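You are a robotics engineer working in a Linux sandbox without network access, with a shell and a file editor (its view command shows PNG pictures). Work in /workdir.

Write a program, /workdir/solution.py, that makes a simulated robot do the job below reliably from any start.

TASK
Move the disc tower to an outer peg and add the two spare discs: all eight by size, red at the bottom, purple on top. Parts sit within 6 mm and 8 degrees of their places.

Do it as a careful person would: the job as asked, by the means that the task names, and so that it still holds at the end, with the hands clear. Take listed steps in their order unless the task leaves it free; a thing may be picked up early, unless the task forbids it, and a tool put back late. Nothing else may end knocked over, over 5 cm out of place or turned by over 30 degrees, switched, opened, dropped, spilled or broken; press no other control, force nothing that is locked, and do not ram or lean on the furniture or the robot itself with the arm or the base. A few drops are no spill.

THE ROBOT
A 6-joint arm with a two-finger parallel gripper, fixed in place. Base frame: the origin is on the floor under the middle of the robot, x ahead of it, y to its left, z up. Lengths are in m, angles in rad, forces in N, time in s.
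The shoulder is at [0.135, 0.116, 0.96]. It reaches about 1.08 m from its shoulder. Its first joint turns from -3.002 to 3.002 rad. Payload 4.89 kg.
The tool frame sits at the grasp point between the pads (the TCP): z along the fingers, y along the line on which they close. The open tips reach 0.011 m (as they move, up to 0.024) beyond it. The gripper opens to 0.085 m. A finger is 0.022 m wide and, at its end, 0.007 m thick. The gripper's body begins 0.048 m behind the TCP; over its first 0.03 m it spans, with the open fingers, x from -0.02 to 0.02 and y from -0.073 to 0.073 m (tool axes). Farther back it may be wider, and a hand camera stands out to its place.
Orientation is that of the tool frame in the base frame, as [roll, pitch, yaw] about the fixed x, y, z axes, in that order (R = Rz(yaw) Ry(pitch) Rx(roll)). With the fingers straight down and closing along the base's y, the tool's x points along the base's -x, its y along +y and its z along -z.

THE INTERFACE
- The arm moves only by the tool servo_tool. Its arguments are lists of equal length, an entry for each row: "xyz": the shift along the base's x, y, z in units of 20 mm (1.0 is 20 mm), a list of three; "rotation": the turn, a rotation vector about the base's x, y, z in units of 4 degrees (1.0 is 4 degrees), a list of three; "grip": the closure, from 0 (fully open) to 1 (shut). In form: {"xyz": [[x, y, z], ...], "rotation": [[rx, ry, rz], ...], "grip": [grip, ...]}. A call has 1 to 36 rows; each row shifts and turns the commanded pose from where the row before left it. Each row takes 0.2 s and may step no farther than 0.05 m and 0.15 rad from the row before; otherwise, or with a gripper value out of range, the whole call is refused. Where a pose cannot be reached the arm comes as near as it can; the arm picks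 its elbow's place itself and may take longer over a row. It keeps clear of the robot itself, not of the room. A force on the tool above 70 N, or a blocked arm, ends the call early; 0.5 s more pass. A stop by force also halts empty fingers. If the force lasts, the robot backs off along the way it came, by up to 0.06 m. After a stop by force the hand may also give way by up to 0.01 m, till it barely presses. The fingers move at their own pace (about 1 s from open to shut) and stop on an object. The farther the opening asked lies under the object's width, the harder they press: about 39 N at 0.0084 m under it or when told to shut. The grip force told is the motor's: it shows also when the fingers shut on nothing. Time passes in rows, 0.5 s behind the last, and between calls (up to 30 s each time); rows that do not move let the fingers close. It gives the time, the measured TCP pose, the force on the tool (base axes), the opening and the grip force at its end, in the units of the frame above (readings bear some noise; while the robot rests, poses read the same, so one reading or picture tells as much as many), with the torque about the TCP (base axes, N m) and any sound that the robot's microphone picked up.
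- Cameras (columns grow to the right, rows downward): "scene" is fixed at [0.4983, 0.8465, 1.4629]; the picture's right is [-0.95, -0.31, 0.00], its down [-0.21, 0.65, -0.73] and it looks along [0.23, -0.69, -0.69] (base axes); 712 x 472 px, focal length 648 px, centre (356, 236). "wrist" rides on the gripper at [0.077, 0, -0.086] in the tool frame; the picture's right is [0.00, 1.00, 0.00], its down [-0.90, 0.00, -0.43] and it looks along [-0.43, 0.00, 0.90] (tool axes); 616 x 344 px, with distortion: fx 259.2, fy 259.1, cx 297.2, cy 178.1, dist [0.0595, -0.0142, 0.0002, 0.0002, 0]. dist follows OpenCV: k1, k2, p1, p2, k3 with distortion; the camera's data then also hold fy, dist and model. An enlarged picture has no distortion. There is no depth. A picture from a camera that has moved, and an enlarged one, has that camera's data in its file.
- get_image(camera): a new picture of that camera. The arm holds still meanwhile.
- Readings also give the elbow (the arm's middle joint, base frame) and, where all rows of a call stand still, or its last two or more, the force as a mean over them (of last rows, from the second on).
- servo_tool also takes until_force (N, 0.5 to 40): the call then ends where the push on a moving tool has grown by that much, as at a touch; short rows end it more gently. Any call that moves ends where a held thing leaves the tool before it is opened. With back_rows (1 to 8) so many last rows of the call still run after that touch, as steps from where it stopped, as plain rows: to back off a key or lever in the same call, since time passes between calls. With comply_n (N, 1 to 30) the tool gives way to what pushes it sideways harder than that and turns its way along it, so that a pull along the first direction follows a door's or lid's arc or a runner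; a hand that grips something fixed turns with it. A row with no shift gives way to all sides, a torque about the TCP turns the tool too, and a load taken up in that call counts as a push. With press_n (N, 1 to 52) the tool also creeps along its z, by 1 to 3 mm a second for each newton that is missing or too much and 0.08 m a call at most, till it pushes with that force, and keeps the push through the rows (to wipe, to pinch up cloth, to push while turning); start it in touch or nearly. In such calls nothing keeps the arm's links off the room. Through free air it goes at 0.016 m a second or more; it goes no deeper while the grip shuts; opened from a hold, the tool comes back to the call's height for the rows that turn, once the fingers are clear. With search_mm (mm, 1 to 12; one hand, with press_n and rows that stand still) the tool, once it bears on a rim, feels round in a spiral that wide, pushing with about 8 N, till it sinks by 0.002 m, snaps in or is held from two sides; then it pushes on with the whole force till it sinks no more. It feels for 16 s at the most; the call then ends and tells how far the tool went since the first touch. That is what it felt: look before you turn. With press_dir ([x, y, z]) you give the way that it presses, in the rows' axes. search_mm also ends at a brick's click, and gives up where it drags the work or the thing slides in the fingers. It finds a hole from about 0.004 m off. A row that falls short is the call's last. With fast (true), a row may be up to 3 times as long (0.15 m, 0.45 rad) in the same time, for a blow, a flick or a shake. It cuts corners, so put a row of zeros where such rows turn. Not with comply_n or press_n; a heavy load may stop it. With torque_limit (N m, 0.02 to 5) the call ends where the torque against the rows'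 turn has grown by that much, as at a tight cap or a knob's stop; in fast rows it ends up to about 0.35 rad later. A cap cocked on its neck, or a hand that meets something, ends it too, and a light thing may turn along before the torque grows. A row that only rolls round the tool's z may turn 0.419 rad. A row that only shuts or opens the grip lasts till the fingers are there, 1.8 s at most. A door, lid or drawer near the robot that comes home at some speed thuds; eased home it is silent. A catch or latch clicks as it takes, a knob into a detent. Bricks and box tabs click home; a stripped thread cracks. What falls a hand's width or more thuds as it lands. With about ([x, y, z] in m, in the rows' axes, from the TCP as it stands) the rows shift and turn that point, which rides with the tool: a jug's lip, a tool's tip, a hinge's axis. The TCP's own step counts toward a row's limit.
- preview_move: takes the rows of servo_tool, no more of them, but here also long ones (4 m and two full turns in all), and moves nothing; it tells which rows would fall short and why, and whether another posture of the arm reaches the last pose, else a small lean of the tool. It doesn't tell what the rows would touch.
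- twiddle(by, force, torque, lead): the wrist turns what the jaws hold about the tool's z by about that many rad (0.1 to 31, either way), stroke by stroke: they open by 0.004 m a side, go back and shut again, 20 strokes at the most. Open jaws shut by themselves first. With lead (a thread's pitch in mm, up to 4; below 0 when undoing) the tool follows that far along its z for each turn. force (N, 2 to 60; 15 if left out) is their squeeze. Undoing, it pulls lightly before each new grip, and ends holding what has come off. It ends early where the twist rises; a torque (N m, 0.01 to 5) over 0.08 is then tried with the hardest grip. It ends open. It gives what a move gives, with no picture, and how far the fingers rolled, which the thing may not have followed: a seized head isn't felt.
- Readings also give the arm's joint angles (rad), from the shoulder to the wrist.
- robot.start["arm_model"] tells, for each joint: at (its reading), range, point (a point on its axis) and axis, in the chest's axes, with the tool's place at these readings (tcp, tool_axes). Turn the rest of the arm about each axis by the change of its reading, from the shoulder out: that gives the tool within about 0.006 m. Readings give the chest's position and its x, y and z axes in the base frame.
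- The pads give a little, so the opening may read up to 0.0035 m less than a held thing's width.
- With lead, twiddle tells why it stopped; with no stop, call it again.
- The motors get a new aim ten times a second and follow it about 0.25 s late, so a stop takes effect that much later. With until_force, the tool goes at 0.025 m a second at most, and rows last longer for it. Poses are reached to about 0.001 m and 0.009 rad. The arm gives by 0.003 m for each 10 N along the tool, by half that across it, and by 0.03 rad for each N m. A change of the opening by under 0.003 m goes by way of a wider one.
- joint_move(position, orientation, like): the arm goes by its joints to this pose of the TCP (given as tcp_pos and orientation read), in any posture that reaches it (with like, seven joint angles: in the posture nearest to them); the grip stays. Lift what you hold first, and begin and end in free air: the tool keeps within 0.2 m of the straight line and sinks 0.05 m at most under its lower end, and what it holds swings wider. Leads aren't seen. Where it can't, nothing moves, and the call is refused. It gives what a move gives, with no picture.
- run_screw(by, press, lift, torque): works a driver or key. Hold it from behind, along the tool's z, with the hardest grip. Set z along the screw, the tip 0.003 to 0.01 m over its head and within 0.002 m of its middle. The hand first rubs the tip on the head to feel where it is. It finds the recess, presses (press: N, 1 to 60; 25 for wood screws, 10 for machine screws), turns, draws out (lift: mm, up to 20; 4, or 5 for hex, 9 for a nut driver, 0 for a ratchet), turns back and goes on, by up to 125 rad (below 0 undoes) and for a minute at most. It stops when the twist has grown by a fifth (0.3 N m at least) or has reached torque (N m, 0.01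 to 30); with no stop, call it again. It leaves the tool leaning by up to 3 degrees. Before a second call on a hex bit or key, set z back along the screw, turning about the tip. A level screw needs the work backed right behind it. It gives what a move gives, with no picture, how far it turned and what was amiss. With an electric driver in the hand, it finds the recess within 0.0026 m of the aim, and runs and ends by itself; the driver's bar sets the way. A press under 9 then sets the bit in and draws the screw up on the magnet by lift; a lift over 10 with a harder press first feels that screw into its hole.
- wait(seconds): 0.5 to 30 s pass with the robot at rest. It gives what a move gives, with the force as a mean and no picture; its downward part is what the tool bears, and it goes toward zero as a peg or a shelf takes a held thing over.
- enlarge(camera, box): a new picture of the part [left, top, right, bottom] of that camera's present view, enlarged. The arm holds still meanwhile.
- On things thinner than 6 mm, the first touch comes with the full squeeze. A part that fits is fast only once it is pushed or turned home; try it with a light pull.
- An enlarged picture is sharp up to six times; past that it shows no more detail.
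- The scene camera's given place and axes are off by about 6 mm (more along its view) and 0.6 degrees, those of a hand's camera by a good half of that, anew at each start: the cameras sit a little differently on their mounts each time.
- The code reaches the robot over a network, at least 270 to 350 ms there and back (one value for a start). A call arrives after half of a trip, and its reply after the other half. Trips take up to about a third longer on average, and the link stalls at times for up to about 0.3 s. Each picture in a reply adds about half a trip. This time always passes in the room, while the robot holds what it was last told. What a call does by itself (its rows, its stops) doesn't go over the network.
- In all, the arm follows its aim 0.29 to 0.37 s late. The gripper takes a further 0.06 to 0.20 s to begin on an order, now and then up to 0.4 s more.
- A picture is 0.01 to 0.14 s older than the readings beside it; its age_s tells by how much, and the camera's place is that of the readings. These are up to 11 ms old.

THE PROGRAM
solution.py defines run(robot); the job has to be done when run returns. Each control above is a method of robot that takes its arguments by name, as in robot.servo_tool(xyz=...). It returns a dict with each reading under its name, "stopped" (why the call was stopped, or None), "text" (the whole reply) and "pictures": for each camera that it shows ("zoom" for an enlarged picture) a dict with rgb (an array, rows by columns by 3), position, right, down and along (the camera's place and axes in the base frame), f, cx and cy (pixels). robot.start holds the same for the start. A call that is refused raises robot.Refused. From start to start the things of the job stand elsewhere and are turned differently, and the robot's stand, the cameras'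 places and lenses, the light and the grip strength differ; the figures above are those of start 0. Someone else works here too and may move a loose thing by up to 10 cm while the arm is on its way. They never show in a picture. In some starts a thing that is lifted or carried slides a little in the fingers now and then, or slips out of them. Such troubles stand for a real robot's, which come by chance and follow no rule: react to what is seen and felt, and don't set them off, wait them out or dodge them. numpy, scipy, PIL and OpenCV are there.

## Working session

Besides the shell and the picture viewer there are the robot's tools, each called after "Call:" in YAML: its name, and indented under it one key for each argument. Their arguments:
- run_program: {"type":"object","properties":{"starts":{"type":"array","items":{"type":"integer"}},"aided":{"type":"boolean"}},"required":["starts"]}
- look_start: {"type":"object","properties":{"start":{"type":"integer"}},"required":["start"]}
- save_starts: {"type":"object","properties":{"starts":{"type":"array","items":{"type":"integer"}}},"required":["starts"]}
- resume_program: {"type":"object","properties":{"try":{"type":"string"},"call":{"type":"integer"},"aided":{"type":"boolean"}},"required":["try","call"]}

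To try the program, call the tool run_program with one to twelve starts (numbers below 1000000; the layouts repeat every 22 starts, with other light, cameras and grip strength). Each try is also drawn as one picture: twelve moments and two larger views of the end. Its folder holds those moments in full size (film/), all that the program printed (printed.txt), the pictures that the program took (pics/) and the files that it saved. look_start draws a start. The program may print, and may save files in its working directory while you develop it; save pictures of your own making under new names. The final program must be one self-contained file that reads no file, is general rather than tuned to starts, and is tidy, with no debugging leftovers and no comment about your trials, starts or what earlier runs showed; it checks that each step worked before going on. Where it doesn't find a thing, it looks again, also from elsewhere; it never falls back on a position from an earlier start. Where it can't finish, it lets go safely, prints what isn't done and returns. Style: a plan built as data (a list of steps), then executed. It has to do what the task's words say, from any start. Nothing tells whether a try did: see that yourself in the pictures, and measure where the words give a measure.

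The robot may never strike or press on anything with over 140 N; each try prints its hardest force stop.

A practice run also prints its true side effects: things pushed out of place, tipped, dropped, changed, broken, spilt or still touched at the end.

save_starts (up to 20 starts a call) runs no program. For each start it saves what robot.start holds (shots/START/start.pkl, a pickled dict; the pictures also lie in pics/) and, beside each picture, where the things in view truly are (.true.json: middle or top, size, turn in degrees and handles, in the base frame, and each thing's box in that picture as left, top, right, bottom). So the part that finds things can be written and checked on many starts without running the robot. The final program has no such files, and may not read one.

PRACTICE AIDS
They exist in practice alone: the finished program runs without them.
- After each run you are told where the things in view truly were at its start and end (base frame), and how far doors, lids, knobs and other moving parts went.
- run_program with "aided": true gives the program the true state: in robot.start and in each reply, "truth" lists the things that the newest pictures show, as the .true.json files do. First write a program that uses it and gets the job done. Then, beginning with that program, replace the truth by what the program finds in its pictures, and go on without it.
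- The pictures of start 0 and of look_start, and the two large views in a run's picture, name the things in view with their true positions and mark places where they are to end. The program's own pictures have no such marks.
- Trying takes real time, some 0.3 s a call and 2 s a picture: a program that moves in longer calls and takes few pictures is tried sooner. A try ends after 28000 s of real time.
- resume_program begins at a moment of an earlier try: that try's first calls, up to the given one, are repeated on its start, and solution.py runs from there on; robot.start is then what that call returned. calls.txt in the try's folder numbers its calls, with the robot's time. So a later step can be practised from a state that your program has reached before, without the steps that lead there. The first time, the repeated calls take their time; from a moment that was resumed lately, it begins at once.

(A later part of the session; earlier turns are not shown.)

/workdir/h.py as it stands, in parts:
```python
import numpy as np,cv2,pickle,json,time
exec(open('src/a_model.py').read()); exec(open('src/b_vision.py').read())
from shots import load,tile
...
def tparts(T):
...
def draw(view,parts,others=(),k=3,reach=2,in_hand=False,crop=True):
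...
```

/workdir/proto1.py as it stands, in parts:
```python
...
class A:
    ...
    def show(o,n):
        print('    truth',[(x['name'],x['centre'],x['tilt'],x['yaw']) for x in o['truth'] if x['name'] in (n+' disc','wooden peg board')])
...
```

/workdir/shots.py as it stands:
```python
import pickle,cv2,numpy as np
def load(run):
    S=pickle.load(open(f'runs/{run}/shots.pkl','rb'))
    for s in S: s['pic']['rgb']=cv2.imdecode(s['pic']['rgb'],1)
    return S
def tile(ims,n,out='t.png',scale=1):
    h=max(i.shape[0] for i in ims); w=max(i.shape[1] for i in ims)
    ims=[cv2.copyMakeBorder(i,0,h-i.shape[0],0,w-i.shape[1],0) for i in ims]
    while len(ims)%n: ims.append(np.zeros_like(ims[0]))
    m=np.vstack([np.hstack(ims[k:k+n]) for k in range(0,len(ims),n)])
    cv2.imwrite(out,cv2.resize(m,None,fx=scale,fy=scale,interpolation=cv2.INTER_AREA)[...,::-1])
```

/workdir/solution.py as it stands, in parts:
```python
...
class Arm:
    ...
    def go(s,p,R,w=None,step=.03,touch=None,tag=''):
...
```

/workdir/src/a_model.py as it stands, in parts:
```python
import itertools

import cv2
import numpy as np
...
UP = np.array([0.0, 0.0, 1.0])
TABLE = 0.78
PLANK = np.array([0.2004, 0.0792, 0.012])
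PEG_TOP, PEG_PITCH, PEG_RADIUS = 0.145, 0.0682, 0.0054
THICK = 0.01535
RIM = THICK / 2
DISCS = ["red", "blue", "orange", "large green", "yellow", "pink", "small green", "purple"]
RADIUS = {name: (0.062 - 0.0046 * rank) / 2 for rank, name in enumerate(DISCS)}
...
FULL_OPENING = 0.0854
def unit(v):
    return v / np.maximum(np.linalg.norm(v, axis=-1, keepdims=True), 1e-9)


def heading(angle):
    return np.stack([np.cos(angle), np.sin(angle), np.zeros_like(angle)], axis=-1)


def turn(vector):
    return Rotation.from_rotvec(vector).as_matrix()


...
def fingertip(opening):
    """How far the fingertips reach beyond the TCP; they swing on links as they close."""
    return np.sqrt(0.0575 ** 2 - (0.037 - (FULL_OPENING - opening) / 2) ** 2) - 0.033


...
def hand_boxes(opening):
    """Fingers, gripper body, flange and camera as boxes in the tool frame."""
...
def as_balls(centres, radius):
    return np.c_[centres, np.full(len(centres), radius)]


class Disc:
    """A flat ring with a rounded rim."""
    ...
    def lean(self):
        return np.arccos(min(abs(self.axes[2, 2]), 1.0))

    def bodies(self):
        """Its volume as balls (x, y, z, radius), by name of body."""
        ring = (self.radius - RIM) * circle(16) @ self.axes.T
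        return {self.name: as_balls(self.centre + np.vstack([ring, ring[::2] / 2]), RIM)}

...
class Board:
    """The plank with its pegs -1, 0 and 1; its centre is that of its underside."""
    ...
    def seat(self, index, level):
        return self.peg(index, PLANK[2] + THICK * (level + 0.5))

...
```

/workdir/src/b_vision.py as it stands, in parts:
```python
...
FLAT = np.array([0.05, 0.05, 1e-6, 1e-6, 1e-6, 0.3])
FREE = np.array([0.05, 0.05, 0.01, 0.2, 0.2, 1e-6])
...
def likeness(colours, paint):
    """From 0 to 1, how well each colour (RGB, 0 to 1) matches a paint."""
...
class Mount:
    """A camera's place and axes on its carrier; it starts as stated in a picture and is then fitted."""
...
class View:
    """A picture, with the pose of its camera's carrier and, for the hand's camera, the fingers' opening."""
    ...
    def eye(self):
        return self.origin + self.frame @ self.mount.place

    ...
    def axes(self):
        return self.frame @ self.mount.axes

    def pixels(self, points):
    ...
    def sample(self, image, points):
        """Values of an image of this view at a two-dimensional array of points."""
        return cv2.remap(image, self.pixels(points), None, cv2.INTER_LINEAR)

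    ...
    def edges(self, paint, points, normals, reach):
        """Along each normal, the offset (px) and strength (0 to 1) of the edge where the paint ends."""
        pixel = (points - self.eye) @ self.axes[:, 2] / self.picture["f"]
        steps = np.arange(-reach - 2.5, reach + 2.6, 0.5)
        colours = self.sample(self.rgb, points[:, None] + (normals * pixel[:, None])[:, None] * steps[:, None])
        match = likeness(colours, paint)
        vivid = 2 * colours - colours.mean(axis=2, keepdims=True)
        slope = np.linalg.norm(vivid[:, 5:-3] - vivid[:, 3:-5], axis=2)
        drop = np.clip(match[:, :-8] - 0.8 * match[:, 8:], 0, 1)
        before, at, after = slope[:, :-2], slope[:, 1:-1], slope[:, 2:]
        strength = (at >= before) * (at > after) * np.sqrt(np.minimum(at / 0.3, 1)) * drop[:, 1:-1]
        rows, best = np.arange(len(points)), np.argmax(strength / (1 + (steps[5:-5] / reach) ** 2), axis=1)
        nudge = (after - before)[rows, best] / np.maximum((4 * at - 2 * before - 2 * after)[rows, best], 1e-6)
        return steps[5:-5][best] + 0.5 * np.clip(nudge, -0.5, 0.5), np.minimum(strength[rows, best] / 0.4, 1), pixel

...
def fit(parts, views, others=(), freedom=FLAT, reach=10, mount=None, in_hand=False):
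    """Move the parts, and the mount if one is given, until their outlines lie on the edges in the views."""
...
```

View /workdir/t.png

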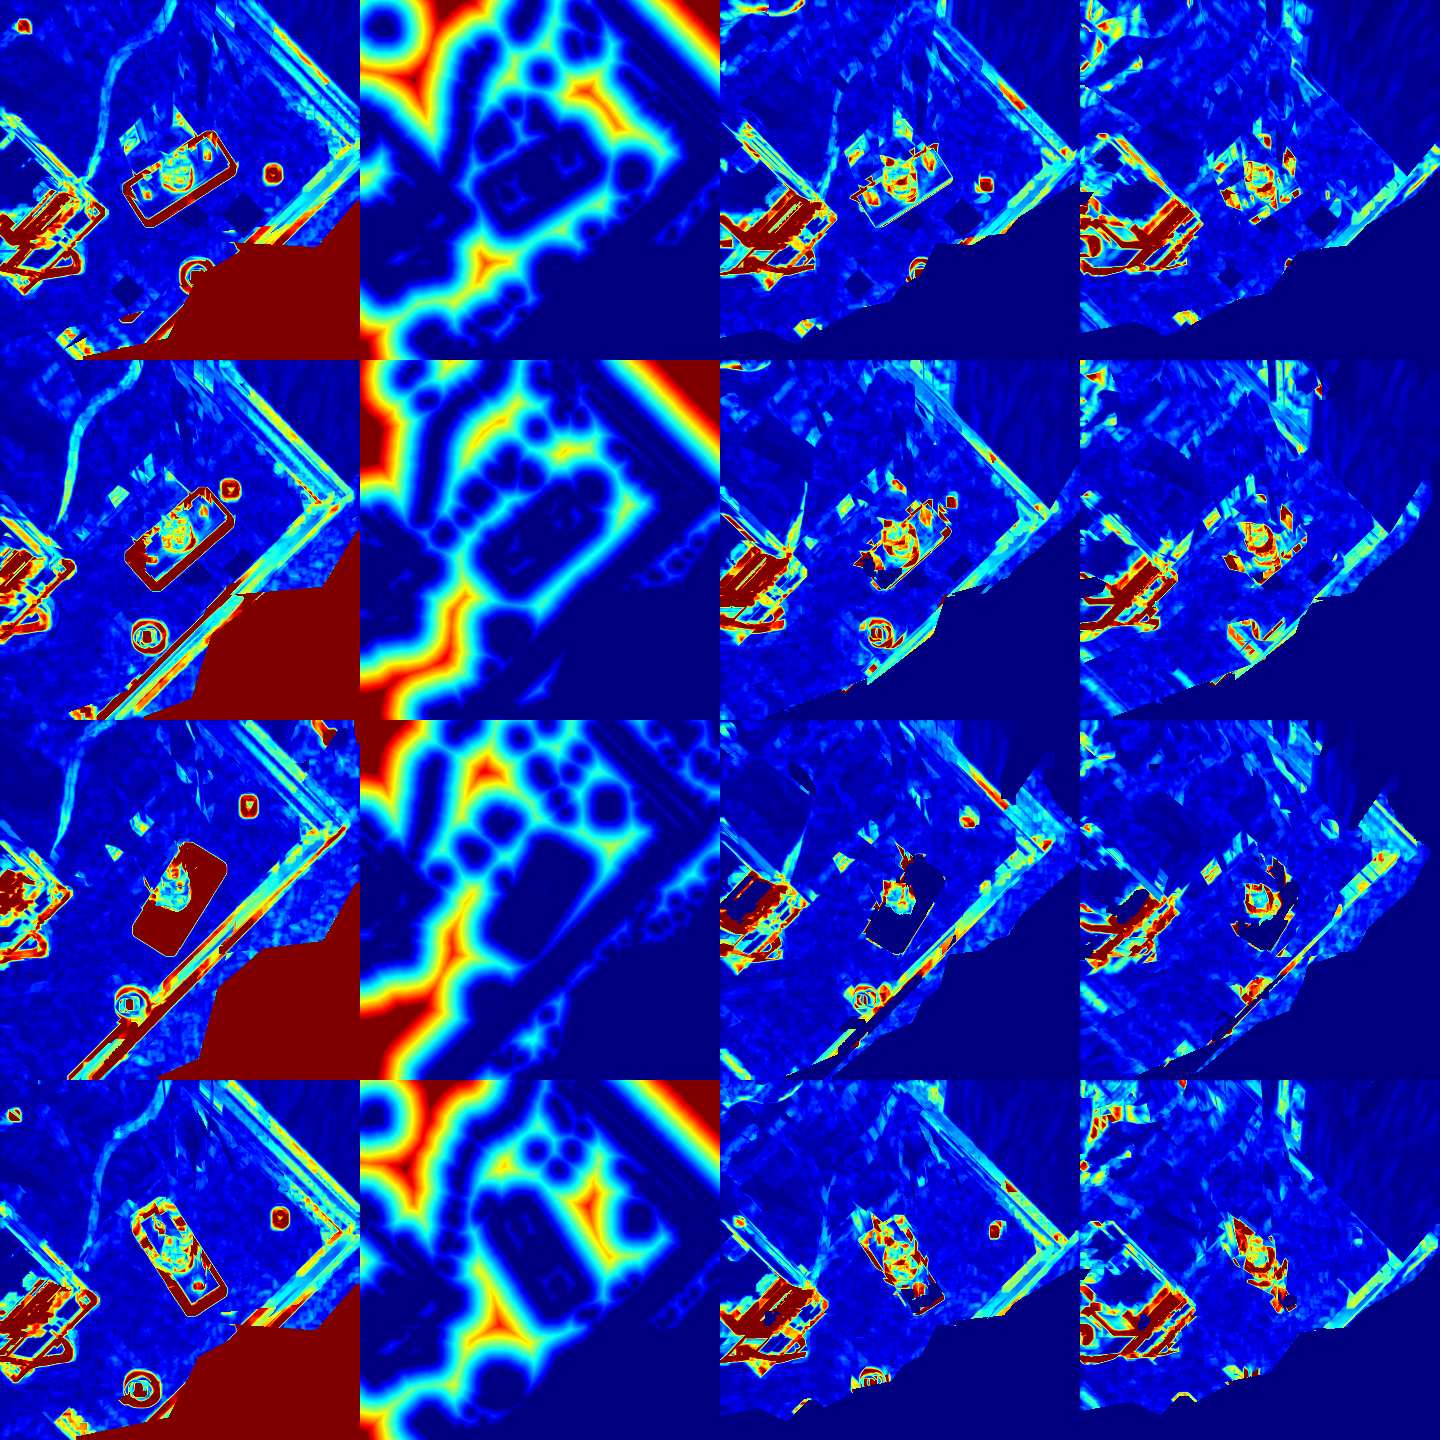

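```bash
cd /workdir && python - <<'E'
s=open('src/b_vision.py').read()
s=s.replace("""        match = likeness(colours, paint)
""","""        burnt_out = np.clip(10 * colours.min(axis=2) - 7.5, 0, 1) * (colours.max(axis=2) > 0.95)
        match = np.maximum(likeness(colours, paint), 0.5 * burnt_out)
""")
s+='''def top_grid(centre, height, half, cell):
    """A square grid of points at a height over the table."""
    ticks = cell * np.arange(-round(half / cell), round(half / cell) + 1)
    x, y = np.meshgrid(ticks, ticks)
    return np.dstack([x + centre[0], y + centre[1], np.full_like(x, TABLE + height)])


def guesses(name, view):
    """The board or a disc, put wherever the table shows a patch of its paint and shape; best first."""
    sight = view.axes[:, 2]
    grid = top_grid(view.eye + sight * (view.eye[2] - TABLE) / max(-sight[2], 0.5), 0.01, 0.6, 0.004)
    painted = view.sample(likeness(view.rgb, "plank" if name == "board" else name).astype(np.float32), grid)
    patch = top_grid(np.zeros(2), 0, 0.13, 0.004)
    yaws = np.radians(np.arange(0, 180, 5) if name == "board" else [0])
    scores = []
    for yaw in yaws:
        local = (patch @ turn(yaw * UP))[..., :2]
        if name == "board":
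            beyond = np.max(np.abs(local) - PLANK[:2] / 2, axis=2)
        else:
            beyond = np.linalg.norm(local, axis=2) - RADIUS[name]
        inside, around = (beyond < -0.002) & (beyond > -0.02), (beyond > 0.005) & (beyond < 0.014)
        scores.append(cv2.filter2D(painted, -1, inside / inside.sum() - around / around.sum()))
    score, best_yaw = np.max(scores, axis=0), yaws[np.argmax(scores, axis=0)]
    found = []
    while len(found) < 3 and score.max() > 0.25:
        cell = np.unravel_index(np.argmax(score), score.shape)
        x, y, _ = grid[cell]
        found.append(Board([x, y, TABLE], turn(best_yaw[cell] * UP)) if name == "board"
                     else Disc(name, [x, y, TABLE + RIM]))
        score[np.linalg.norm(grid - grid[cell], axis=2) < 0.04] = 0
    return found


def sightings(name, views):
    """The guesses that fit the outline in the view they came from, best first."""
    found = []
    for view in views:
        for part in guesses(name, view):
            fit([part], [view])
            found.append((support(part, view, slack=1.5) or 0, part))
    return [part for mark, part in sorted(found, key=lambda pair: -pair[0]) if mark > 0.45]


def seat_guesses(name, views, board):
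    """The disc, put on those seats of the pegs that show its paint best."""
    seats = np.array([board.seat(index, level) for index in (-1, 0, 1) for level in range(len(DISCS))])
    painted = np.zeros(len(seats))
    for view in views:
        ahead = np.arctan2(*(view.eye - board.centre)[1::-1])
        rim = (RADIUS[name] - 0.001) * heading(ahead + np.linspace(-0.9, 0.9, 7)) + 0.003 * UP
        painted += likeness(view.sample(view.rgb, seats[:, None] + rim), name).mean(axis=1) / len(views)
    return [Disc(name, seats[slot]) for slot in np.argsort(-painted)[:3] if painted[slot] > 0.2]


def find_disc(name, views, board, others):
    """The disc as at least two views agree on it, or None."""
    starts = seat_guesses(name, views, board)
    for disc in (disc for view in views for disc in guesses(name, view)):
        if all(np.linalg.norm(disc.centre - start.centre) > 0.008 for start in starts):
            starts.append(disc)
    best, best_mark = None, 0.55
    for disc in starts:
        fit([disc], views, others, FREE)
        marks = sorted(mark for view in views if (mark := support(disc, view, others)) is not None)
        possible = board.seat_of(disc) or 0 < disc.centre[2] - TABLE < 0.05
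        if possible and len(marks) >= 2 and np.mean(marks[-3:]) > best_mark:
            best, best_mark = disc, np.mean(marks[-3:])
    return best


class Tabletop:
    """Where the table is bare and where tall things stand, round the board.

    The top is of glass. What shows through it or is mirrored in it shifts from view to view, so a place
    is empty if any one view sees it smooth. The table's frame shows as clutter and bounds the bare area.
    """

    CELL = 0.002

    def __init__(self, views, board):
        grid = top_grid(board.centre, 0.002, 0.36, self.CELL)
        off_board = np.max(np.abs((grid - board.centre) @ board.axes)[..., :2] - PLANK[:2] / 2, axis=2)
        cluttered = (self.contrasts(views, grid)[0] > 0.11) & (off_board > 0.012)
        cluttered = cv2.morphologyEx(cluttered.astype(np.uint8), cv2.MORPH_OPEN, np.ones((3, 3)))
        room = cv2.distanceTransform(1 - cluttered, cv2.DIST_L2, 5) * self.CELL
        labels = cv2.connectedComponents((room > 0.014).astype(np.uint8))[1]
        bare = labels == labels[len(grid) // 2, len(grid) // 2]
        self.spots, self.room = grid[::4, ::4][bare[::4, ::4]] + (RIM - 0.002) * UP, room[::4, ::4][bare[::4, ::4]]
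        raised = self.contrasts(views, grid + 0.06 * UP)
        tall = (raised[0] > 0.4) & np.isfinite(raised[1]) & (off_board > 0.06)
        tall = grid[::8, ::8][cv2.blur(tall.astype(np.float32), (9, 9))[::8, ::8] > 0.3]
        self.tall = as_balls(np.vstack([tall + height * UP for height in (0.02, 0.05, 0.08)]), 0.015)

    @staticmethod
    def contrasts(views, grid):
        """The local contrast at each point in each view, least first; infinite where a view can't tell."""
        window, layers = np.ones((7, 7)), []
        for view in views:
            grey = view.sample(view.rgb, grid).mean(axis=2)
            usable = cv2.erode(view.sample(view.clear, grid) * (grey < 0.93), window) > 0
            shade = cv2.GaussianBlur(np.log(grey + 0.06), (0, 0), 0.7)
            layers.append(np.where(usable, cv2.morphologyEx(shade, cv2.MORPH_GRADIENT, window), np.inf))
        return np.sort(layers, axis=0)


'''
open('src/b_vision.py','w').write(s)
s=open('src/a_model.py').read()
s=s.replace('''    def bodies(self):
        half = PLANK''','''    def seat_of(self, disc):
        """(peg, level) if the disc is on a peg, else None."""
        for index in (-1, 0, 1):
            offset = disc.centre - self.seat(index, 0)
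            if np.linalg.norm(offset[:2]) < 0.006 and offset[2] > -RIM:
                return index, round(offset[2] / THICK)
        return None

    def bodies(self):
        half = PLANK''')
s=s.replace("import itertools\n","import itertools\nfrom typing import NamedTuple\n")
open('src/a_model.py','w').write(s)
E
cat > src/0_head.py <<'E'
"""Stack all eight discs of a peg game by size on one outer peg.

The fingers are too thick to work between two piles on neighbouring pegs, so the tower is first laid out
on the table, disc by disc, and then all eight are threaded on from the largest up. Every part is found by
fitting its outline to the pictures. After any trouble the robot looks over the table and plans anew.
"""

E
cat > src/c_motion.py <<'E'
# ---------------------------------------------------------------- reaching and moving

ARM_ROOT = np.array([0.06, 0.0, 0.96])  # on the first joint's axis, at the shoulder's height
CRUISE = TABLE + PEG_TOP + 0.036  # with the TCP this high, hand and disc clear the pegs
WORK_TILT = np.radians(45)  # leans the gripper's body away from the peg that a disc slides along
GRIP_DEPTH = 0.008  # of the pads' lowest corner under a disc's middle
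FINGER_PLAY = 0.012  # how much wider than a disc the fingers open, and how much narrower they are told to shut


class Trouble(Exception):
    """A step did not go as expected."""


class Stance(NamedTuple):
    """The fingers point along the azimuth and lean by the tilt from straight down; they close level."""

    azimuth: float
    tilt: float

    def frame(self):
        ahead, sin, cos = heading(self.azimuth), np.sin(self.tilt), np.cos(self.tilt)
        return np.array([-cos * ahead - sin * UP, np.cross(UP, ahead), sin * ahead - cos * UP]).T

    def pinch(self, name):
        """Where in the tool frame a disc's middle is to be gripped."""
        inset = GRIP_DEPTH / (np.sin(self.tilt) + np.cos(self.tilt))
        return np.array([0.011 - inset, 0, fingertip(2 * RADIUS[name]) - inset])

    def tcp_for(self, name, centre):
        return centre - self.frame() @ self.pinch(name)


def bearing(point):
    return np.arctan2(point[..., 1] - ARM_ROOT[1], point[..., 0] - ARM_ROOT[0])


def at_height(point, z):
    return np.array([point[0], point[1], z])


def wrist_links(tcp, frame):
    """The two ends of the wrist's first link, with the tool at this pose."""
    last = tcp - 0.242 * frame[:, 2]
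    offset = np.arcsin(0.134 / max(np.linalg.norm((last - ARM_ROOT)[:2]), 0.134))
    across = heading(bearing(last) - offset + np.pi / 2)
    outer = last - 0.1 * unit(np.cross(frame[:, 2], across))
    return outer, outer - 0.134 * across


def spare_reach(tcp, frame):
    return 0.817 - np.linalg.norm(wrist_links(tcp, frame)[1] - ARM_ROOT)


def clearance(tcp, frame, opening, balls):
    """The least gap between the hand or wrist and any of the balls."""
    boxes, local = hand_boxes(opening), ((balls[:, :3] - tcp) @ frame)[:, None]
    hand = np.linalg.norm(np.maximum(np.maximum(boxes[:, 0] - local, local - boxes[:, 1]), 0), axis=2).min(axis=1)
    wrist = np.linalg.norm(balls[:, None, :3] - np.linspace(*wrist_links(tcp, frame), 3), axis=2).min(axis=1) - 0.065
    return np.min(np.minimum(hand, wrist) - balls[:, 3], initial=1.0)


class Arm:
    """The robot's controls in metres and radians.

    Rows are steps of the commanded pose, which is not told and which the arm follows only to a millimetre
    or so. It is tracked here as a running mean of the readings.
    """

    def __init__(self, robot):
        self.robot, self.closure = robot, 0.0
        self.read(robot.start)
        self.aim, self.aim_frame, self.readings = self.tcp, self.frame, 1
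        self.mount = Mount(robot.start["pictures"]["wrist"], self.tcp, self.frame)

    def read(self, reply):
        self.tcp = np.array(reply["tcp_pos"])
        self.frame = Rotation.from_euler("xyz", reply["orientation"]).as_matrix()
        self.opening, self.squeeze, self.stopped = reply["width"], reply["finger_force"], reply.get("stopped")

    def send(self, shifts, twists, **options):
        self.read(self.robot.servo_tool(xyz=(np.array(shifts) / 0.02).tolist(),
                                        rotation=(np.degrees(twists) / 4).tolist(),
                                        grip=[self.closure] * len(shifts), **options))

    def stance(self):
        _, across, along = self.aim_frame.T
        azimuth = np.arctan2(-across[0], across[1])
        return Stance(azimuth, np.arctan2(along @ heading(azimuth), -along[2]))

    def move(self, tcp, stance, step=0.03, touch=None):
        """Go straight to a pose, or until a touch of so many newtons; True if the hand got there."""
        start = self.stance()
        count = 1 + int(max(np.linalg.norm(tcp - self.aim) / step, np.linalg.norm(np.subtract(stance, start)) / 0.1))
        frames = [self.aim_frame] + [Stance(*pair).frame() for pair in np.linspace(start, stance, count + 1)[1:]]
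        twists = [Rotation.from_matrix(new @ old.T).as_rotvec() for old, new in zip(frames, frames[1:])]
        shifts, rest = [(tcp - self.aim) / count] * count, [np.zeros(3)] * (0 if touch else 2)
        shifts, twists, options = shifts + rest, twists + rest, {"until_force": touch} if touch else {}
        for first in range(0, len(shifts), 36):
            self.send(shifts[first:first + 36], twists[first:first + 36], **options)
            if self.stopped:
                break
        arrived = not self.stopped and np.linalg.norm(self.tcp - tcp) < 0.005
        self.readings = min(self.readings + 1, 5) if arrived else 1
        self.aim = tcp + (self.tcp - tcp) / self.readings
        self.aim_frame = turn(Rotation.from_matrix(self.frame @ frames[-1].T).as_rotvec() / self.readings) @ frames[-1]
        return arrived

    def settle(self, tcp, tolerance):
        """Nudge the hand until it reads within the tolerance (x, y, z) of a place close by."""
        for _ in range(5):
            if np.all(np.abs(tcp - self.tcp) < tolerance):
                break
            nudge = 0.7 * np.clip(tcp - self.tcp, -0.005, 0.005)
            self.send([nudge], [np.zeros(3)])
            self.aim = self.aim + nudge

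    def rise(self):
        """Go straight up to where the hand clears the pegs; True if it got there."""
        return self.aim[2] > CRUISE - 0.004 or self.move(at_height(self.aim, CRUISE), self.stance(), step=0.015)

    def travel(self, tcp, stance):
        """Go to a pose by way of the free air over the pegs, or to its place there if it lies lower."""
        if not (self.rise() and self.move(at_height(tcp, max(tcp[2], CRUISE)), stance)):
            raise Trouble(f"the hand did not get to its place ({self.stopped or 'out of reach'})")

    def set_opening(self, opening):
        self.closure = float(np.clip(1 - opening / FULL_OPENING, 0, 1))
        self.send([np.zeros(3)], [np.zeros(3)])

    def holds(self, name):
        return self.squeeze > 5 and -0.005 < self.opening - 2 * RADIUS[name] < 0.003

    def look(self, box=None):
        """A view from the hand's camera, enlarged if a box is given."""
        if box is None:
            picture = self.robot.get_image(camera="wrist")["pictures"]["wrist"]
        else:
            picture = self.robot.enlarge(camera="wrist", box=box)["pictures"]["zoom"]
        return View(picture, self.mount, self.tcp, self.frame, self.opening)

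    def look_at(self, target, swing, tilt, distance):
        """Take the camera to face a point, from more aslant or farther off if need be, and look."""
        sight = self.mount.place + distance * self.mount.axes @ [0, -0.14, 0.99]
        for tilt in np.linspace(tilt, WORK_TILT, 16):
            stance = Stance(bearing(target) + swing, tilt)
            tcp = target - stance.frame() @ sight
            tcp[2] = max(tcp[2], CRUISE + 0.015)
            if spare_reach(tcp, stance.frame()) > 0.02:
                break
        while spare_reach(tcp, stance.frame()) < 0.02:
            tcp = tcp - 0.01 * unit(tcp - at_height(ARM_ROOT, CRUISE + 0.015))
        self.travel(tcp, stance)
        return self.look()


E
cat > src/d_job.py <<'E'
# ---------------------------------------------------------------- the job

# Viewpoints as (swing round the target, tilt of the hand, distance).
ALL_ROUND = [(0.0, 0.0, 0.48), (-0.7, 0.1, 0.3), (-0.55, 0.7, 0.25), (0.55, 0.7, 0.25), (0.7, 0.1, 0.3)]
TWO_SIDES = [(-0.4, 0.0, 0.38), (0.4, 0.0, 0.38)]
SWINGS = np.radians(np.arange(-105, 106, 3))  # of the hand's azimuth from the bearing of its target
HOVER = 0.045 * UP  # from here the camera has a disc on the table well in view
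MOST_TROUBLES = 14


class Step(NamedTuple):
    action: str
    disc: str


class Job:
    """What is known of the board and the discs, and the actions that change it."""

    def __init__(self, robot):
        self.robot, self.arm = robot, Arm(robot)
        self.scene_mount = Mount(robot.start["pictures"]["scene"])
        self.board, self.discs, self.tabletop = None, {}, None
        self.held = None
        self.bumps = []

    # -------- looking

    def others(self, part):
        return [thing for thing in [self.board, *self.discs.values()] if thing is not part]

    def scene_places(self, name):
        """Where the scene camera sees something like this part."""
        view = View(self.robot.get_image(camera="scene")["pictures"]["scene"], self.scene_mount)
        return [part.centre for part in sightings(name, [view])]

    def board_places(self):
        """Where to look for the board: where it last was, where the scene camera has it, then all about."""
        if self.board:
            yield self.board.centre
        yield from self.scene_places("board")[:2]
        for angle in (0.4, 0.0, 0.8, -0.4, -0.8):
            view = self.arm.look_at(at_height(ARM_ROOT + 0.75 * heading(angle), TABLE), *ALL_ROUND[0])
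            yield from [board.centre for board in sightings("board", [view])[:1]]

    def disc_places(self, name):
        """Where to look for a disc that the views of the board don't show."""
        yield from [place for place in self.scene_places(name) if np.linalg.norm(place - self.board.centre) < 0.6]
        for swing in (2.1, -1.6, 0.8, -0.5, np.pi):
            yield self.board.centre + 0.25 * heading(bearing(self.board.centre) + swing)

    def find_board(self):
        """Look at the board from all round, which also shows how the camera sits on the hand."""
        mount = self.arm.mount
        trusted = mount.place, mount.axes
        for place in self.board_places():
            views = [self.arm.look_at(at_height(place, TABLE + 0.06), *viewpoint) for viewpoint in ALL_ROUND]
            for board in sightings("board", views[-2:])[:2]:
                fit([board], views, mount=mount)
                if all((support(board, view) or 0) > 0.5 for view in views):
                    self.board = board
                    return views
                mount.place, mount.axes = trusted
        raise Trouble("the board was not found")

    def survey(self):
        """Find the board and every disc anew."""
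        views = self.find_board()
        self.discs = {}
        for name in reversed(DISCS):
            disc = find_disc(name, views, self.board, self.others(None))
            for place in self.disc_places(name) if disc is None else ():
                views += [self.arm.look_at(at_height(place, TABLE), *viewpoint) for viewpoint in TWO_SIDES]
                if disc := find_disc(name, views, self.board, self.others(None)):
                    break
            if disc:
                self.discs[name] = self.levelled(disc)
        lying = [disc for disc in self.discs.values() if self.on_table(disc)]
        fit([self.board, *lying], views, [d for d in self.discs.values() if d not in lying], reach=3, mount=self.arm.mount)
        self.tabletop = Tabletop(views, self.board)

    def levelled(self, disc):
        """The disc set exactly level, if it is nearly so at a height where it can lie."""
        heights = [TABLE + RIM] + [self.board.seat(0, level)[2] for level in range(len(DISCS))]
        nearest = min(heights, key=lambda z: abs(z - disc.centre[2]))
        if abs(nearest - disc.centre[2]) < 0.002 and disc.lean() * (disc.radius - RIM) < 0.0015:
            return Disc(disc.name, at_height(disc.centre, nearest))
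        return disc

    @staticmethod
    def on_table(disc):
        return abs(disc.centre[2] - TABLE - RIM) < 0.0005 and disc.lean() < 0.01

    def track_disc(self, disc, view, reach=12):
        """Refit a disc that should be close by; how far it has moved."""
        before, others = disc.centre, self.others(disc)
        fit([disc], [view], others, FLAT if disc.lean() < 0.01 else FREE, reach)
        if (support(disc, view, others, slack=1.5) or 0) < 0.5:
            raise Trouble(f"the {disc.name} disc is not where it was expected")
        return np.linalg.norm(disc.centre - before)

    def track_board(self, view):
        """Refit the board, and with it the discs on its pegs; how far its outer pegs have moved."""
        board, before = self.board, Board(self.board.centre, self.board.axes)
        riders = [disc for disc in self.discs.values() if disc.name != self.held and board.seat_of(disc)]
        fit([board], [view], self.others(board), reach=12)
        if (support(board, view, self.others(board), slack=1.5) or 0) < 0.55:
            raise Trouble("the board is not where it was expected")
        for disc in riders:
            disc.centre = board.centre + board.axes @ before.axes.T @ (disc.centre - before.centre)
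        return max(np.linalg.norm(board.peg(index, 0) - before.peg(index, 0)) for index in (-1, 1))

    def track_held(self, view):
        """Measure how the held disc sits in the fingers."""
        arm, name = self.arm, self.held
        disc = self.discs[name] = Disc(name, arm.tcp + arm.frame @ arm.stance().pinch(name))
        fit([disc], [view], freedom=FREE, reach=16, in_hand=True)
        outline = view.pixels(disc.outline(view.eye)[0][2])
        zoom = arm.look([int(edge) for edge in (*outline.min(axis=0) - 20, *outline.max(axis=0) + 20)])
        scale = zoom.picture["f"] / view.picture["f"]
        fit([disc], [zoom], freedom=FREE, reach=3 * scale, in_hand=True)
        if (support(disc, zoom, slack=0.7 * scale, in_hand=True) or 0) < 0.4:
            return None
        return disc

    # -------- choosing

    def target_peg(self):
        """The outer peg that the largest disc is on, or else the one nearer to the robot."""
        for index in (-1, 1):
            if DISCS[0] in self.discs and self.board.seat_of(self.discs[DISCS[0]]) == (index, 0):
                return index
        return min((-1, 1), key=lambda index: np.linalg.norm(self.board.peg(index, 0) - ARM_ROOT))

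    def obstacles(self, name, extra=()):
        parts = [*self.others(self.discs.get(name)), *extra]
        return np.vstack([balls for part in parts for balls in part.bodies().values()])

    def cost(self, name, centre, stance, balls):
        """How awkward it is to hold a disc at a place in this stance; infinite if it can't be done."""
        frame, tcp, opening = stance.frame(), stance.tcp_for(name, centre), 2 * RADIUS[name] + FINGER_PLAY
        spare = min(spare_reach(tcp, frame), spare_reach(at_height(tcp, CRUISE), frame))
        if spare < 0.006:
            return np.inf
        gap = clearance(tcp, frame, opening, balls[balls[:, 2] + balls[:, 3] > centre[2] - RIM + 0.002])
        if gap < 0.002:
            return np.inf
        tall_gap = clearance(tcp, frame, opening, self.tabletop.tall)
        bumped = sum(np.exp(-(np.linalg.norm(centre - place) / 0.04) ** 2 - ((stance.azimuth - azimuth) / 0.4) ** 2)
                     for place, azimuth in self.bumps)
        return (0.25 * (stance.azimuth - bearing(centre)) ** 2 + 150 * max(0.012 - gap, 0)
                + 10 * max(0.03 - spare, 0) + 30 * max(0.04 - tall_gap, 0) + bumped)

    def best_stance(self, disc, tilts=(WORK_TILT,), extra=(), swings=SWINGS):
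        """(cost, stance) for gripping a disc; on a leaning one the fingers close along its level diameter."""
        balls, rated = self.obstacles(disc.name, extra), []
        for stance in (Stance(bearing(disc.centre) + swing, tilt) for tilt in tilts for swing in swings):
            uneven = abs(stance.frame()[:, 1] @ disc.axes[:, 2])
            cost = self.cost(disc.name, disc.centre, stance, balls) + 8 * uneven + abs(stance.tilt - WORK_TILT)
            rated.append((cost, stance))
        return min(rated)

    def parking_place(self, name, tilt):
        """A bare spot near the board, and a stance that will serve there both now and later."""
        spots, radius = self.tabletop.spots, RADIUS[name]
        balls = self.obstacles(name)
        apart = np.min(np.linalg.norm(spots[:, None, :2] - balls[:, :2], axis=2) - balls[:, 3], axis=1) - radius
        room = self.tabletop.room - radius
        price = (5 * np.linalg.norm(spots - self.board.centre, axis=1) + 30 * np.maximum(0.03 - room, 0)
                 + 30 * np.maximum(0.025 - apart, 0))
        rank, peg = DISCS.index(name), self.target_peg()
        pile = [Disc(below, self.board.seat(peg, level)) for level, below in enumerate(DISCS[:rank])]
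        balls = self.obstacles(name, pile)
        waiting = [(disc, self.best_stance(disc, swings=SWINGS[::5])) for disc in self.discs.values()
                   if self.on_table(disc) and DISCS.index(disc.name) < rank]
        best = np.inf, None, None
        for slot in np.argsort(price):
            if price[slot] > best[0]:
                break
            if room[slot] < 0.006 or apart[slot] < 0.012:
                continue
            parked = Disc(name, spots[slot]).bodies()[name]
            blocks = sum(self.cost(disc.name, disc.centre, stance, parked) > cost + 0.1 for disc, (cost, stance) in waiting)
            for swing in SWINGS[10:-10:5]:
                stance = Stance(bearing(spots[slot]) + swing, tilt)
                cost = price[slot] + blocks + self.cost(name, spots[slot], stance, balls)
                if cost < best[0]:
                    best = cost, spots[slot], stance
        if best[1] is None:
            raise Trouble(f"there is no room to put the {name} disc down")
        return best[1:]

    # -------- handling

    def lower(self, tcp, stance, step=0.01, touch=4):
        """Go down under guard; a touch on the way is a bump."""
        if not self.arm.move(tcp, stance, step, touch):
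            self.check_hold()
            self.bumps.append((tcp, stance.azimuth))
            raise Trouble(f"the way down was not free ({self.arm.stopped or 'out of reach'})")

    def check_hold(self):
        if self.held and not self.arm.holds(self.held):
            raise Trouble(f"the {self.held} disc has slipped out of the fingers")

    def pick(self, name, tilts):
        """Grip a disc and lift it clear of the pegs; the tilt that it is held at."""
        arm, disc = self.arm, self.discs[name]
        arm.set_opening(2 * disc.radius + FINGER_PLAY)
        for _ in range(3):
            cost, stance = self.best_stance(disc, tilts)
            if cost == np.inf:
                raise Trouble(f"the hand can't get at the {name} disc")
            arm.travel(stance.tcp_for(name, disc.centre), stance)
            if self.board.seat_of(disc):
                moved = self.track_board(arm.look())
            else:
                self.lower(stance.tcp_for(name, disc.centre + HOVER), stance)
                moved = self.track_disc(disc, arm.look())
            if moved < 0.003:
                break
        self.lower(stance.tcp_for(name, disc.centre), stance)
        grip_at = stance.tcp_for(name, disc.centre)
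        if self.track_disc(disc, arm.look(), reach=10) > 0.004:
            raise Trouble(f"the {name} disc is not between the fingers")
        arm.settle(grip_at, [0.0012, 0.0012, 0.0007])
        arm.set_opening(2 * disc.radius - FINGER_PLAY)
        if not arm.holds(name):
            raise Trouble(f"the fingers missed the {name} disc")
        self.held = name
        arm.rise()
        self.check_hold()
        return stance.tilt

    def set_down(self, tcp, stance, early):
        """Lower the held disc onto its support, which it may meet by so much early, and let go."""
        arm, name = self.arm, self.held
        self.lower(tcp + (early + 0.001) * UP, stance)
        touched = not arm.move(tcp - 0.006 * UP, stance, step=0.0007, touch=2.5)
        self.check_hold()
        if not touched:
            self.bumps.append((tcp, stance.azimuth))
            raise Trouble(f"the {name} disc met no support")
        arm.set_opening(2 * RADIUS[name] + FINGER_PLAY)
        self.held = None

    def put_on_table(self, spot, stance):
        arm, name = self.arm, self.held
        early = 0.005 + (RADIUS[name] - RIM) * np.sin(self.discs[name].lean())
        arm.travel(stance.tcp_for(name, spot), stance)
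        self.set_down(stance.tcp_for(name, spot), stance, early)
        disc = self.discs[name] = Disc(name, spot)
        arm.move(stance.tcp_for(name, spot + HOVER), stance, step=0.015)
        self.track_disc(disc, arm.look(), reach=20)

    def put_on_peg(self, peg, level):
        """Thread the held disc on a peg; False, with the disc still held, if it sits too badly for that."""
        arm, name = self.arm, self.held
        for _ in range(4):
            cost, stance = self.best_stance(Disc(name, self.board.seat(peg, level)))
            if cost == np.inf:
                raise Trouble("the hand can't get at the peg")
            arm.travel(stance.tcp_for(name, self.board.peg(peg, PEG_TOP)), stance)
            view = arm.look()
            disc = self.track_held(view)
            self.check_hold()
            if self.track_board(view) > 0.004:
                continue
            if disc is None or disc.lean() > 0.2:
                return False
            grip = disc.centre - arm.tcp
            if np.linalg.norm(grip - stance.frame() @ stance.pinch(name)) > 0.006:
                return False
            over = self.board.peg(peg, PEG_TOP + RIM + 0.005) - grip
            self.lower(over, stance)
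            arm.settle(over, [0.0008, 0.0008, 0.002])
            if arm.move(over - 0.022 * UP, stance, step=0.002, touch=3):
                self.set_down(self.board.seat(peg, level) - grip, stance, early=0.004)
                disc = self.discs[name] = Disc(name, self.board.seat(peg, level))
                if self.track_disc(disc, arm.look()) > 0.005:
                    raise Trouble(f"the {name} disc is not on its peg")
                return True
            self.check_hold()
        return False

    # -------- the steps of the plan

    def park(self, name):
        tilt = self.pick(name, tilts=(WORK_TILT, 0.45, 0.1))
        self.put_on_table(*self.parking_place(name, tilt))

    def stack(self, name):
        if self.best_stance(self.discs[name])[0] > 2:
            self.park(name)
        for _ in range(3):
            self.pick(name, tilts=(WORK_TILT,))
            if self.put_on_peg(self.target_peg(), DISCS.index(name)):
                return
            self.put_on_table(*self.parking_place(name, WORK_TILT))
        raise Trouble(f"the {name} disc would not go on the peg")

    def unstacked(self):
        """The discs from the first that is not in its final place upward."""
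        peg = self.target_peg()
        for level, name in enumerate(DISCS):
            disc = self.discs.get(name)
            if disc is None or self.board.seat_of(disc) != (peg, level) or disc.lean() > 0.14:
                return DISCS[level:]
        return []

    def plan(self):
        """The steps that remain: clear the pegs from the top down, then stack as far as discs were found."""
        remaining = self.unstacked()
        astray = [self.discs[name] for name in remaining if name in self.discs and not self.on_table(self.discs[name])]
        return ([Step("park", disc.name) for disc in sorted(astray, key=lambda disc: -disc.centre[2])]
                + [Step("stack", name) for name in itertools.takewhile(self.discs.__contains__, remaining)])

    def free_hand(self):
        """Put down whatever is still held, open the fingers and rise."""
        arm = self.arm
        for _ in range(3):
            if not (self.held and arm.holds(self.held)):
                break
            try:
                self.put_on_table(*self.parking_place(self.held, arm.stance().tilt))
            except Trouble as trouble:
                print(f"Putting the disc down: {trouble}.")
        if self.held and arm.holds(self.held):
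            arm.move(at_height(arm.aim, TABLE), arm.stance(), step=0.003, touch=3)
        self.held = None
        if arm.squeeze > 5:
            arm.set_opening(arm.opening + FINGER_PLAY)
        arm.rise()


def run(robot):
    job = Job(robot)
    actions = {"park": job.park, "stack": job.stack}
    for _ in range(MOST_TROUBLES):
        try:
            job.survey()
            plan = job.plan()
            if not plan:
                break
            for step in plan:
                actions[step.action](step.disc)
        except (Trouble, robot.Refused) as trouble:
            print(f"Looking again, as {trouble}.")
            job.free_hand()
    job.free_hand()
    remaining = job.unstacked() if job.board else DISCS
    if remaining:
        missing = [name for name in DISCS if name not in job.discs]
        print(f"Not done. Not stacked: {', '.join(remaining)}. Not found: {', '.join(missing) or 'none'}.")
    else:
        print("Done: all eight discs are on an outer peg, by size.")
E
cat > build.sh <<'E'
#!/bin/sh
cd /workdir; cat src/0_head.py src/a_model.py src/b_vision.py src/c_motion.py src/d_job.py > sol.py
if [ "$1" = final ]; then cp sol.py solution.py; else cat sol.py dev.py > solution.py; fi
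E
chmod +x build.sh
cat > dev.py <<'E'


# ======== development wrapper: logs and records, changes nothing
import pickle as _pk, time as _tm, traceback as _tb, sys as _sys
_log = None; _rec = []; _state = {'clock': 0, 'truth': {}}
def _say(*a): print(f"{_state['clock']:6.1f}", *a, file=_log, flush=True)
def _pack(o):
    o = dict(o)
    if o.get('pictures'):
        o['pictures'] = {k: {**p, 'rgb': cv2.imencode('.png', p['rgb'])[1]} for k, p in o['pictures'].items()}
    return o
class _Robot:
    def __init__(s, r): s.r = r; s.start = r.start; s.Refused = r.Refused; _rec.append(('start', {}, _pack(r.start)))
    def __getattr__(s, n):
        def call(**k):
            o = getattr(s.r, n)(**k); _rec.append((n, k, _pack(o))); _state['clock'] = o.get('clock', _state['clock'])
            if n == 'servo_tool': _state['force'] = o['force']
            if 'truth' in o and o.get('pictures'): _state['truth'] = {t['name']: t for t in o['truth']}
            return o
        return call
def _mm(v): return np.round(np.array(v, float) * 1000, 1).tolist()
def _err(p):
    t = _state['truth'].get('wooden peg board' if p.name == 'board' else p.name + ' disc')
    return '' if t is None else f" err {_mm((p.centre - t['centre'])[:2 if p.name == 'board' else 3])} truetilt {t['tilt']}"
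def _hook(cls, name, after):
    f = getattr(cls, name)
    def g(s, *a, **k):
        try: r = f(s, *a, **k)
        except Trouble as t:
            if not hasattr(t, 'told'): t.told = 1; _say('TROUBLE', name, t, '#', len(_rec) - 1, 'sup', _state.get('sup'))
            raise
        after(s, r, *a, **k); return r
    setattr(cls, name, g)
_support = support
def support(*a, **k):
    r = _support(*a, **k); _state['sup'] = None if r is None else round(float(r), 2); return r
def _survey(s, r):
    _say('SURVEY #', len(_rec) - 1, 'board', _mm(s.board.centre[:2]), round(float(np.degrees(np.arctan2(*s.board.axes[1::-1, 0]))), 1), _err(s.board), 'mount', _mm(s.arm.mount.place), 'spots', len(s.tabletop.spots), 'tall', len(s.tabletop.tall))
    for d in s.discs.values(): _say('     ', d.name, _mm(d.centre), round(float(np.degrees(d.lean())), 1), s.board.seat_of(d), _err(d))
_hook(Job, 'survey', _survey)
_hook(Job, 'track_disc', lambda s, r, d, *a, **k: _say('disc', d.name, _mm(r), 'sup', _state['sup'], _err(d), '#', len(_rec) - 1))
_hook(Job, 'track_board', lambda s, r, *a: _say('board', _mm(r), 'sup', _state['sup'], _err(s.board), '#', len(_rec) - 1))
_hook(Job, 'track_held', lambda s, r, *a: _say('held', s.held, r is not None, 'off', _mm(s.discs[s.held].centre - s.arm.tcp - s.arm.frame @ s.arm.stance().pinch(s.held)), 'lean', round(float(np.degrees(s.discs[s.held].lean())), 1), 'sup', _state['sup'], _err(s.discs[s.held]), '#', len(_rec) - 1))
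_hook(Job, 'parking_place', lambda s, r, n, t: _say('spot', n, _mm(r[0][:2]), 'swing', round(float(np.degrees(r[1].azimuth - bearing(r[0]))))))
_hook(Job, 'pick', lambda s, r, n, **k: _say('PICKED', n, 'tilt', round(float(np.degrees(r))), 'swing', round(float(np.degrees(s.arm.stance().azimuth - bearing(s.discs[n].centre)))), 'w', _mm(s.arm.opening - 2 * RADIUS[n])))
_hook(Job, 'set_down', lambda s, r, tcp, *a, **k: _say('SET', _mm(s.arm.tcp - tcp)))
for _n in ('park', 'stack', 'put_on_peg', 'put_on_table', 'lower'): _hook(Job, _n, lambda *a, **k: 0)
_hook(Arm, 'move', lambda s, r, tcp, st, step=.03, touch=None: _say('   move', r, _mm(s.tcp - tcp), 'F', _state['force'], 'w', s.opening, s.squeeze, s.stopped or ''))
_hook(Arm, 'settle', lambda s, r, tcp, tol: _say('   settle', _mm(s.tcp - tcp)))
_run = run
def run(robot):
    global _log
    _log = open('log.txt', 'w')
    try: _run(_Robot(robot))
    finally: _pk.dump(_rec, open('rec.pkl', 'wb')); _say('cpu', _tm.process_time())
E
./build.sh; sed -i "s#^exec(open('src/a_model.py.*#exec(open('sol.py').read())#" h.py
cat > t10.py <<'E'
from h import *
np.set_printoptions(precision=1,suppress=True,linewidth=170)
for i in range(22):
    s=pickle.load(open(f'shots/{i}/start.pkl','rb')); c=s['pictures']['scene']; T=tparts({x['name']:x for x in json.load(open(f'shots/{i}/pics/000_scene.true.json'))['things']})
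    v=View(c,Mount(c)); t=time.time(); out=f'{i}'
    for n in('board','red','purple'):
        B=sightings(n,[v]); out+=f' | {n} '+' '.join(f'{(b.centre-T[n].centre)[:2]*1000} {support(b,v,slack=1.5):.2f}' for b in B)
    print(out,round(time.time()-t,1))
E
python t10.py
```

```text
0 | board [-3.7  2.9] 0.71 [-10.   13.9] 0.51 | red [-0.2  0.7] 1.00 | purple [-2.8  4.2] 0.94 1.5
1 | board [-1.1  1. ] 0.70 | red [-0.9 -0.3] 1.00 | purple [0.2 0.5] 0.92 1.4
2 | board [-12.1  10. ] 0.82 | red [-10.3  10.1] 1.00 | purple [-13.8  10.1] 0.70 1.4
3 | board [-9.   6.9] 0.81 | red [-12.1   7.6] 1.00 | purple [-9.6  7.5] 0.97 1.4
4 | board [5.3 6.9] 0.89 | red [4.9 6.9] 1.00 | purple [4.4 7.3] 0.96 1.4
5 | board [ 1.3 13.7] 0.83 | red [-2.6 17.1] 1.00 [146.9 440.1] 0.50 | purple [ 2.9 11. ] 0.97 1.4
6 | board [-0.4 14. ] 0.85 | red [-2.2 16.1] 1.00 | purple [-1.3 13.1] 1.00 1.5
7 | board [-11.7  13.6] 0.54 | red [-8.   9.8] 1.00 | purple [-10.5  20.2] 0.92 1.3
8 | board [-11.2   7.3] 0.74 | red [-12.    8.7] 1.00 | purple [-11.9   7.2] 0.98 1.3
9 | board [1.  4.3] 0.87 | red [-0.9  4.4] 1.00 | purple [-0.4  5.3] 1.00 1.4
10 | board [-11.7  -1.1] 0.84 | red [-14.   -2.1] 1.00 | purple [-10.6  -0.3] 0.92 1.5
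11 | board [-6.3  2.1] 0.82 | red [-7.2  3.5] 0.87 | purple [-5.4  0.9] 1.00 1.3
12 | board [ 3.8 -3.6] 0.78 | red [ 3.9 -5.9] 1.00 | purple [ 4.9 -1.8] 1.00 1.3
13 | board  | red [3.8 4.9] 0.98 | purple [5.2 3.4] 0.98 1.3
14 | board [-6.7 -2.3] 0.86 [-6.7 -2.3] 0.86 | red [-3.8 -4.5] 1.00 | purple [-7.6 -0.5] 1.00 1.5
15 | board [-2.1  1.3] 0.84 | red [-1.5  1.8] 1.00 | purple [-3.9  2.5] 1.00 1.3
16 | board [-4.9  7. ] 0.79 | red [-5.   7.6] 1.00 | purple [-4.8  8. ] 0.98 1.5
17 | board [-6.  -9.2] 0.49 | red [-5.9 -9. ] 1.00 | purple [-8.  -8.3] 0.96 1.5
18 | board [9.8 4.9] 0.87 | red [9.  5.3] 1.00 | purple [10.9  4.3] 1.00 1.7
19 | board [ 7.1 -0.3] 0.76 [ 665.2 -628.4] 0.55 | red [ 7.4 -1.3] 1.00 | purple [7.9 0. ] 1.00 1.5
20 | board [-7.5  2.1] 0.61 | red [-6.9  1.7] 1.00 [ 65.7 225.4] 0.56 | purple [-10.4   4.7] 0.95 1.4
21 | board [7.5 0.5] 0.86 | red [ 7.1 -1.5] 1.00 | purple [ 9.9 -0.2] 1.00 1.4
```

```bash
cd /workdir && cat > t11.py <<'E'
from h import *
np.set_printoptions(precision=1,suppress=True,linewidth=170); ims=[]
for i in (13,17,7,20,19):
    s=pickle.load(open(f'shots/{i}/start.pkl','rb')); c=s['pictures']['scene']; T=tparts({x['name']:x for x in json.load(open(f'shots/{i}/pics/000_scene.true.json'))['things']})
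    v=View(c,Mount(c)); G=guesses('board',v); print(i,[(b.centre-T['board'].centre)[:2]*1000 for b in G])
    for b in G: fit([b],[v])
    b=max(G,key=lambda b:support(b,v,slack=1.5) or 0) if i!=19 else sightings('board',[v])[1]
    ims.append(draw(v,[b],k=2))
tile(ims,5)
E
python t11.py
```

```text
13 [array([-10.5,  79.9]), array([69.5, 79.9]), array([-310.5,   95.9])]
17 [array([-4.7, -9.9]), array([-316.7,  294.1]), array([-292.7,  262.1])]
7 [array([-14. ,  15.3]), array([-138. ,  247.3]), array([-174. ,  219.3])]
20 [array([-9.9,  4.7]), array([-409.9, -455.3]), array([ 58.1, 320.7])]
19 [array([ 6.5, -2.1]), array([ 650.5, -642.1]), array([-13.5,  37.9])]
```

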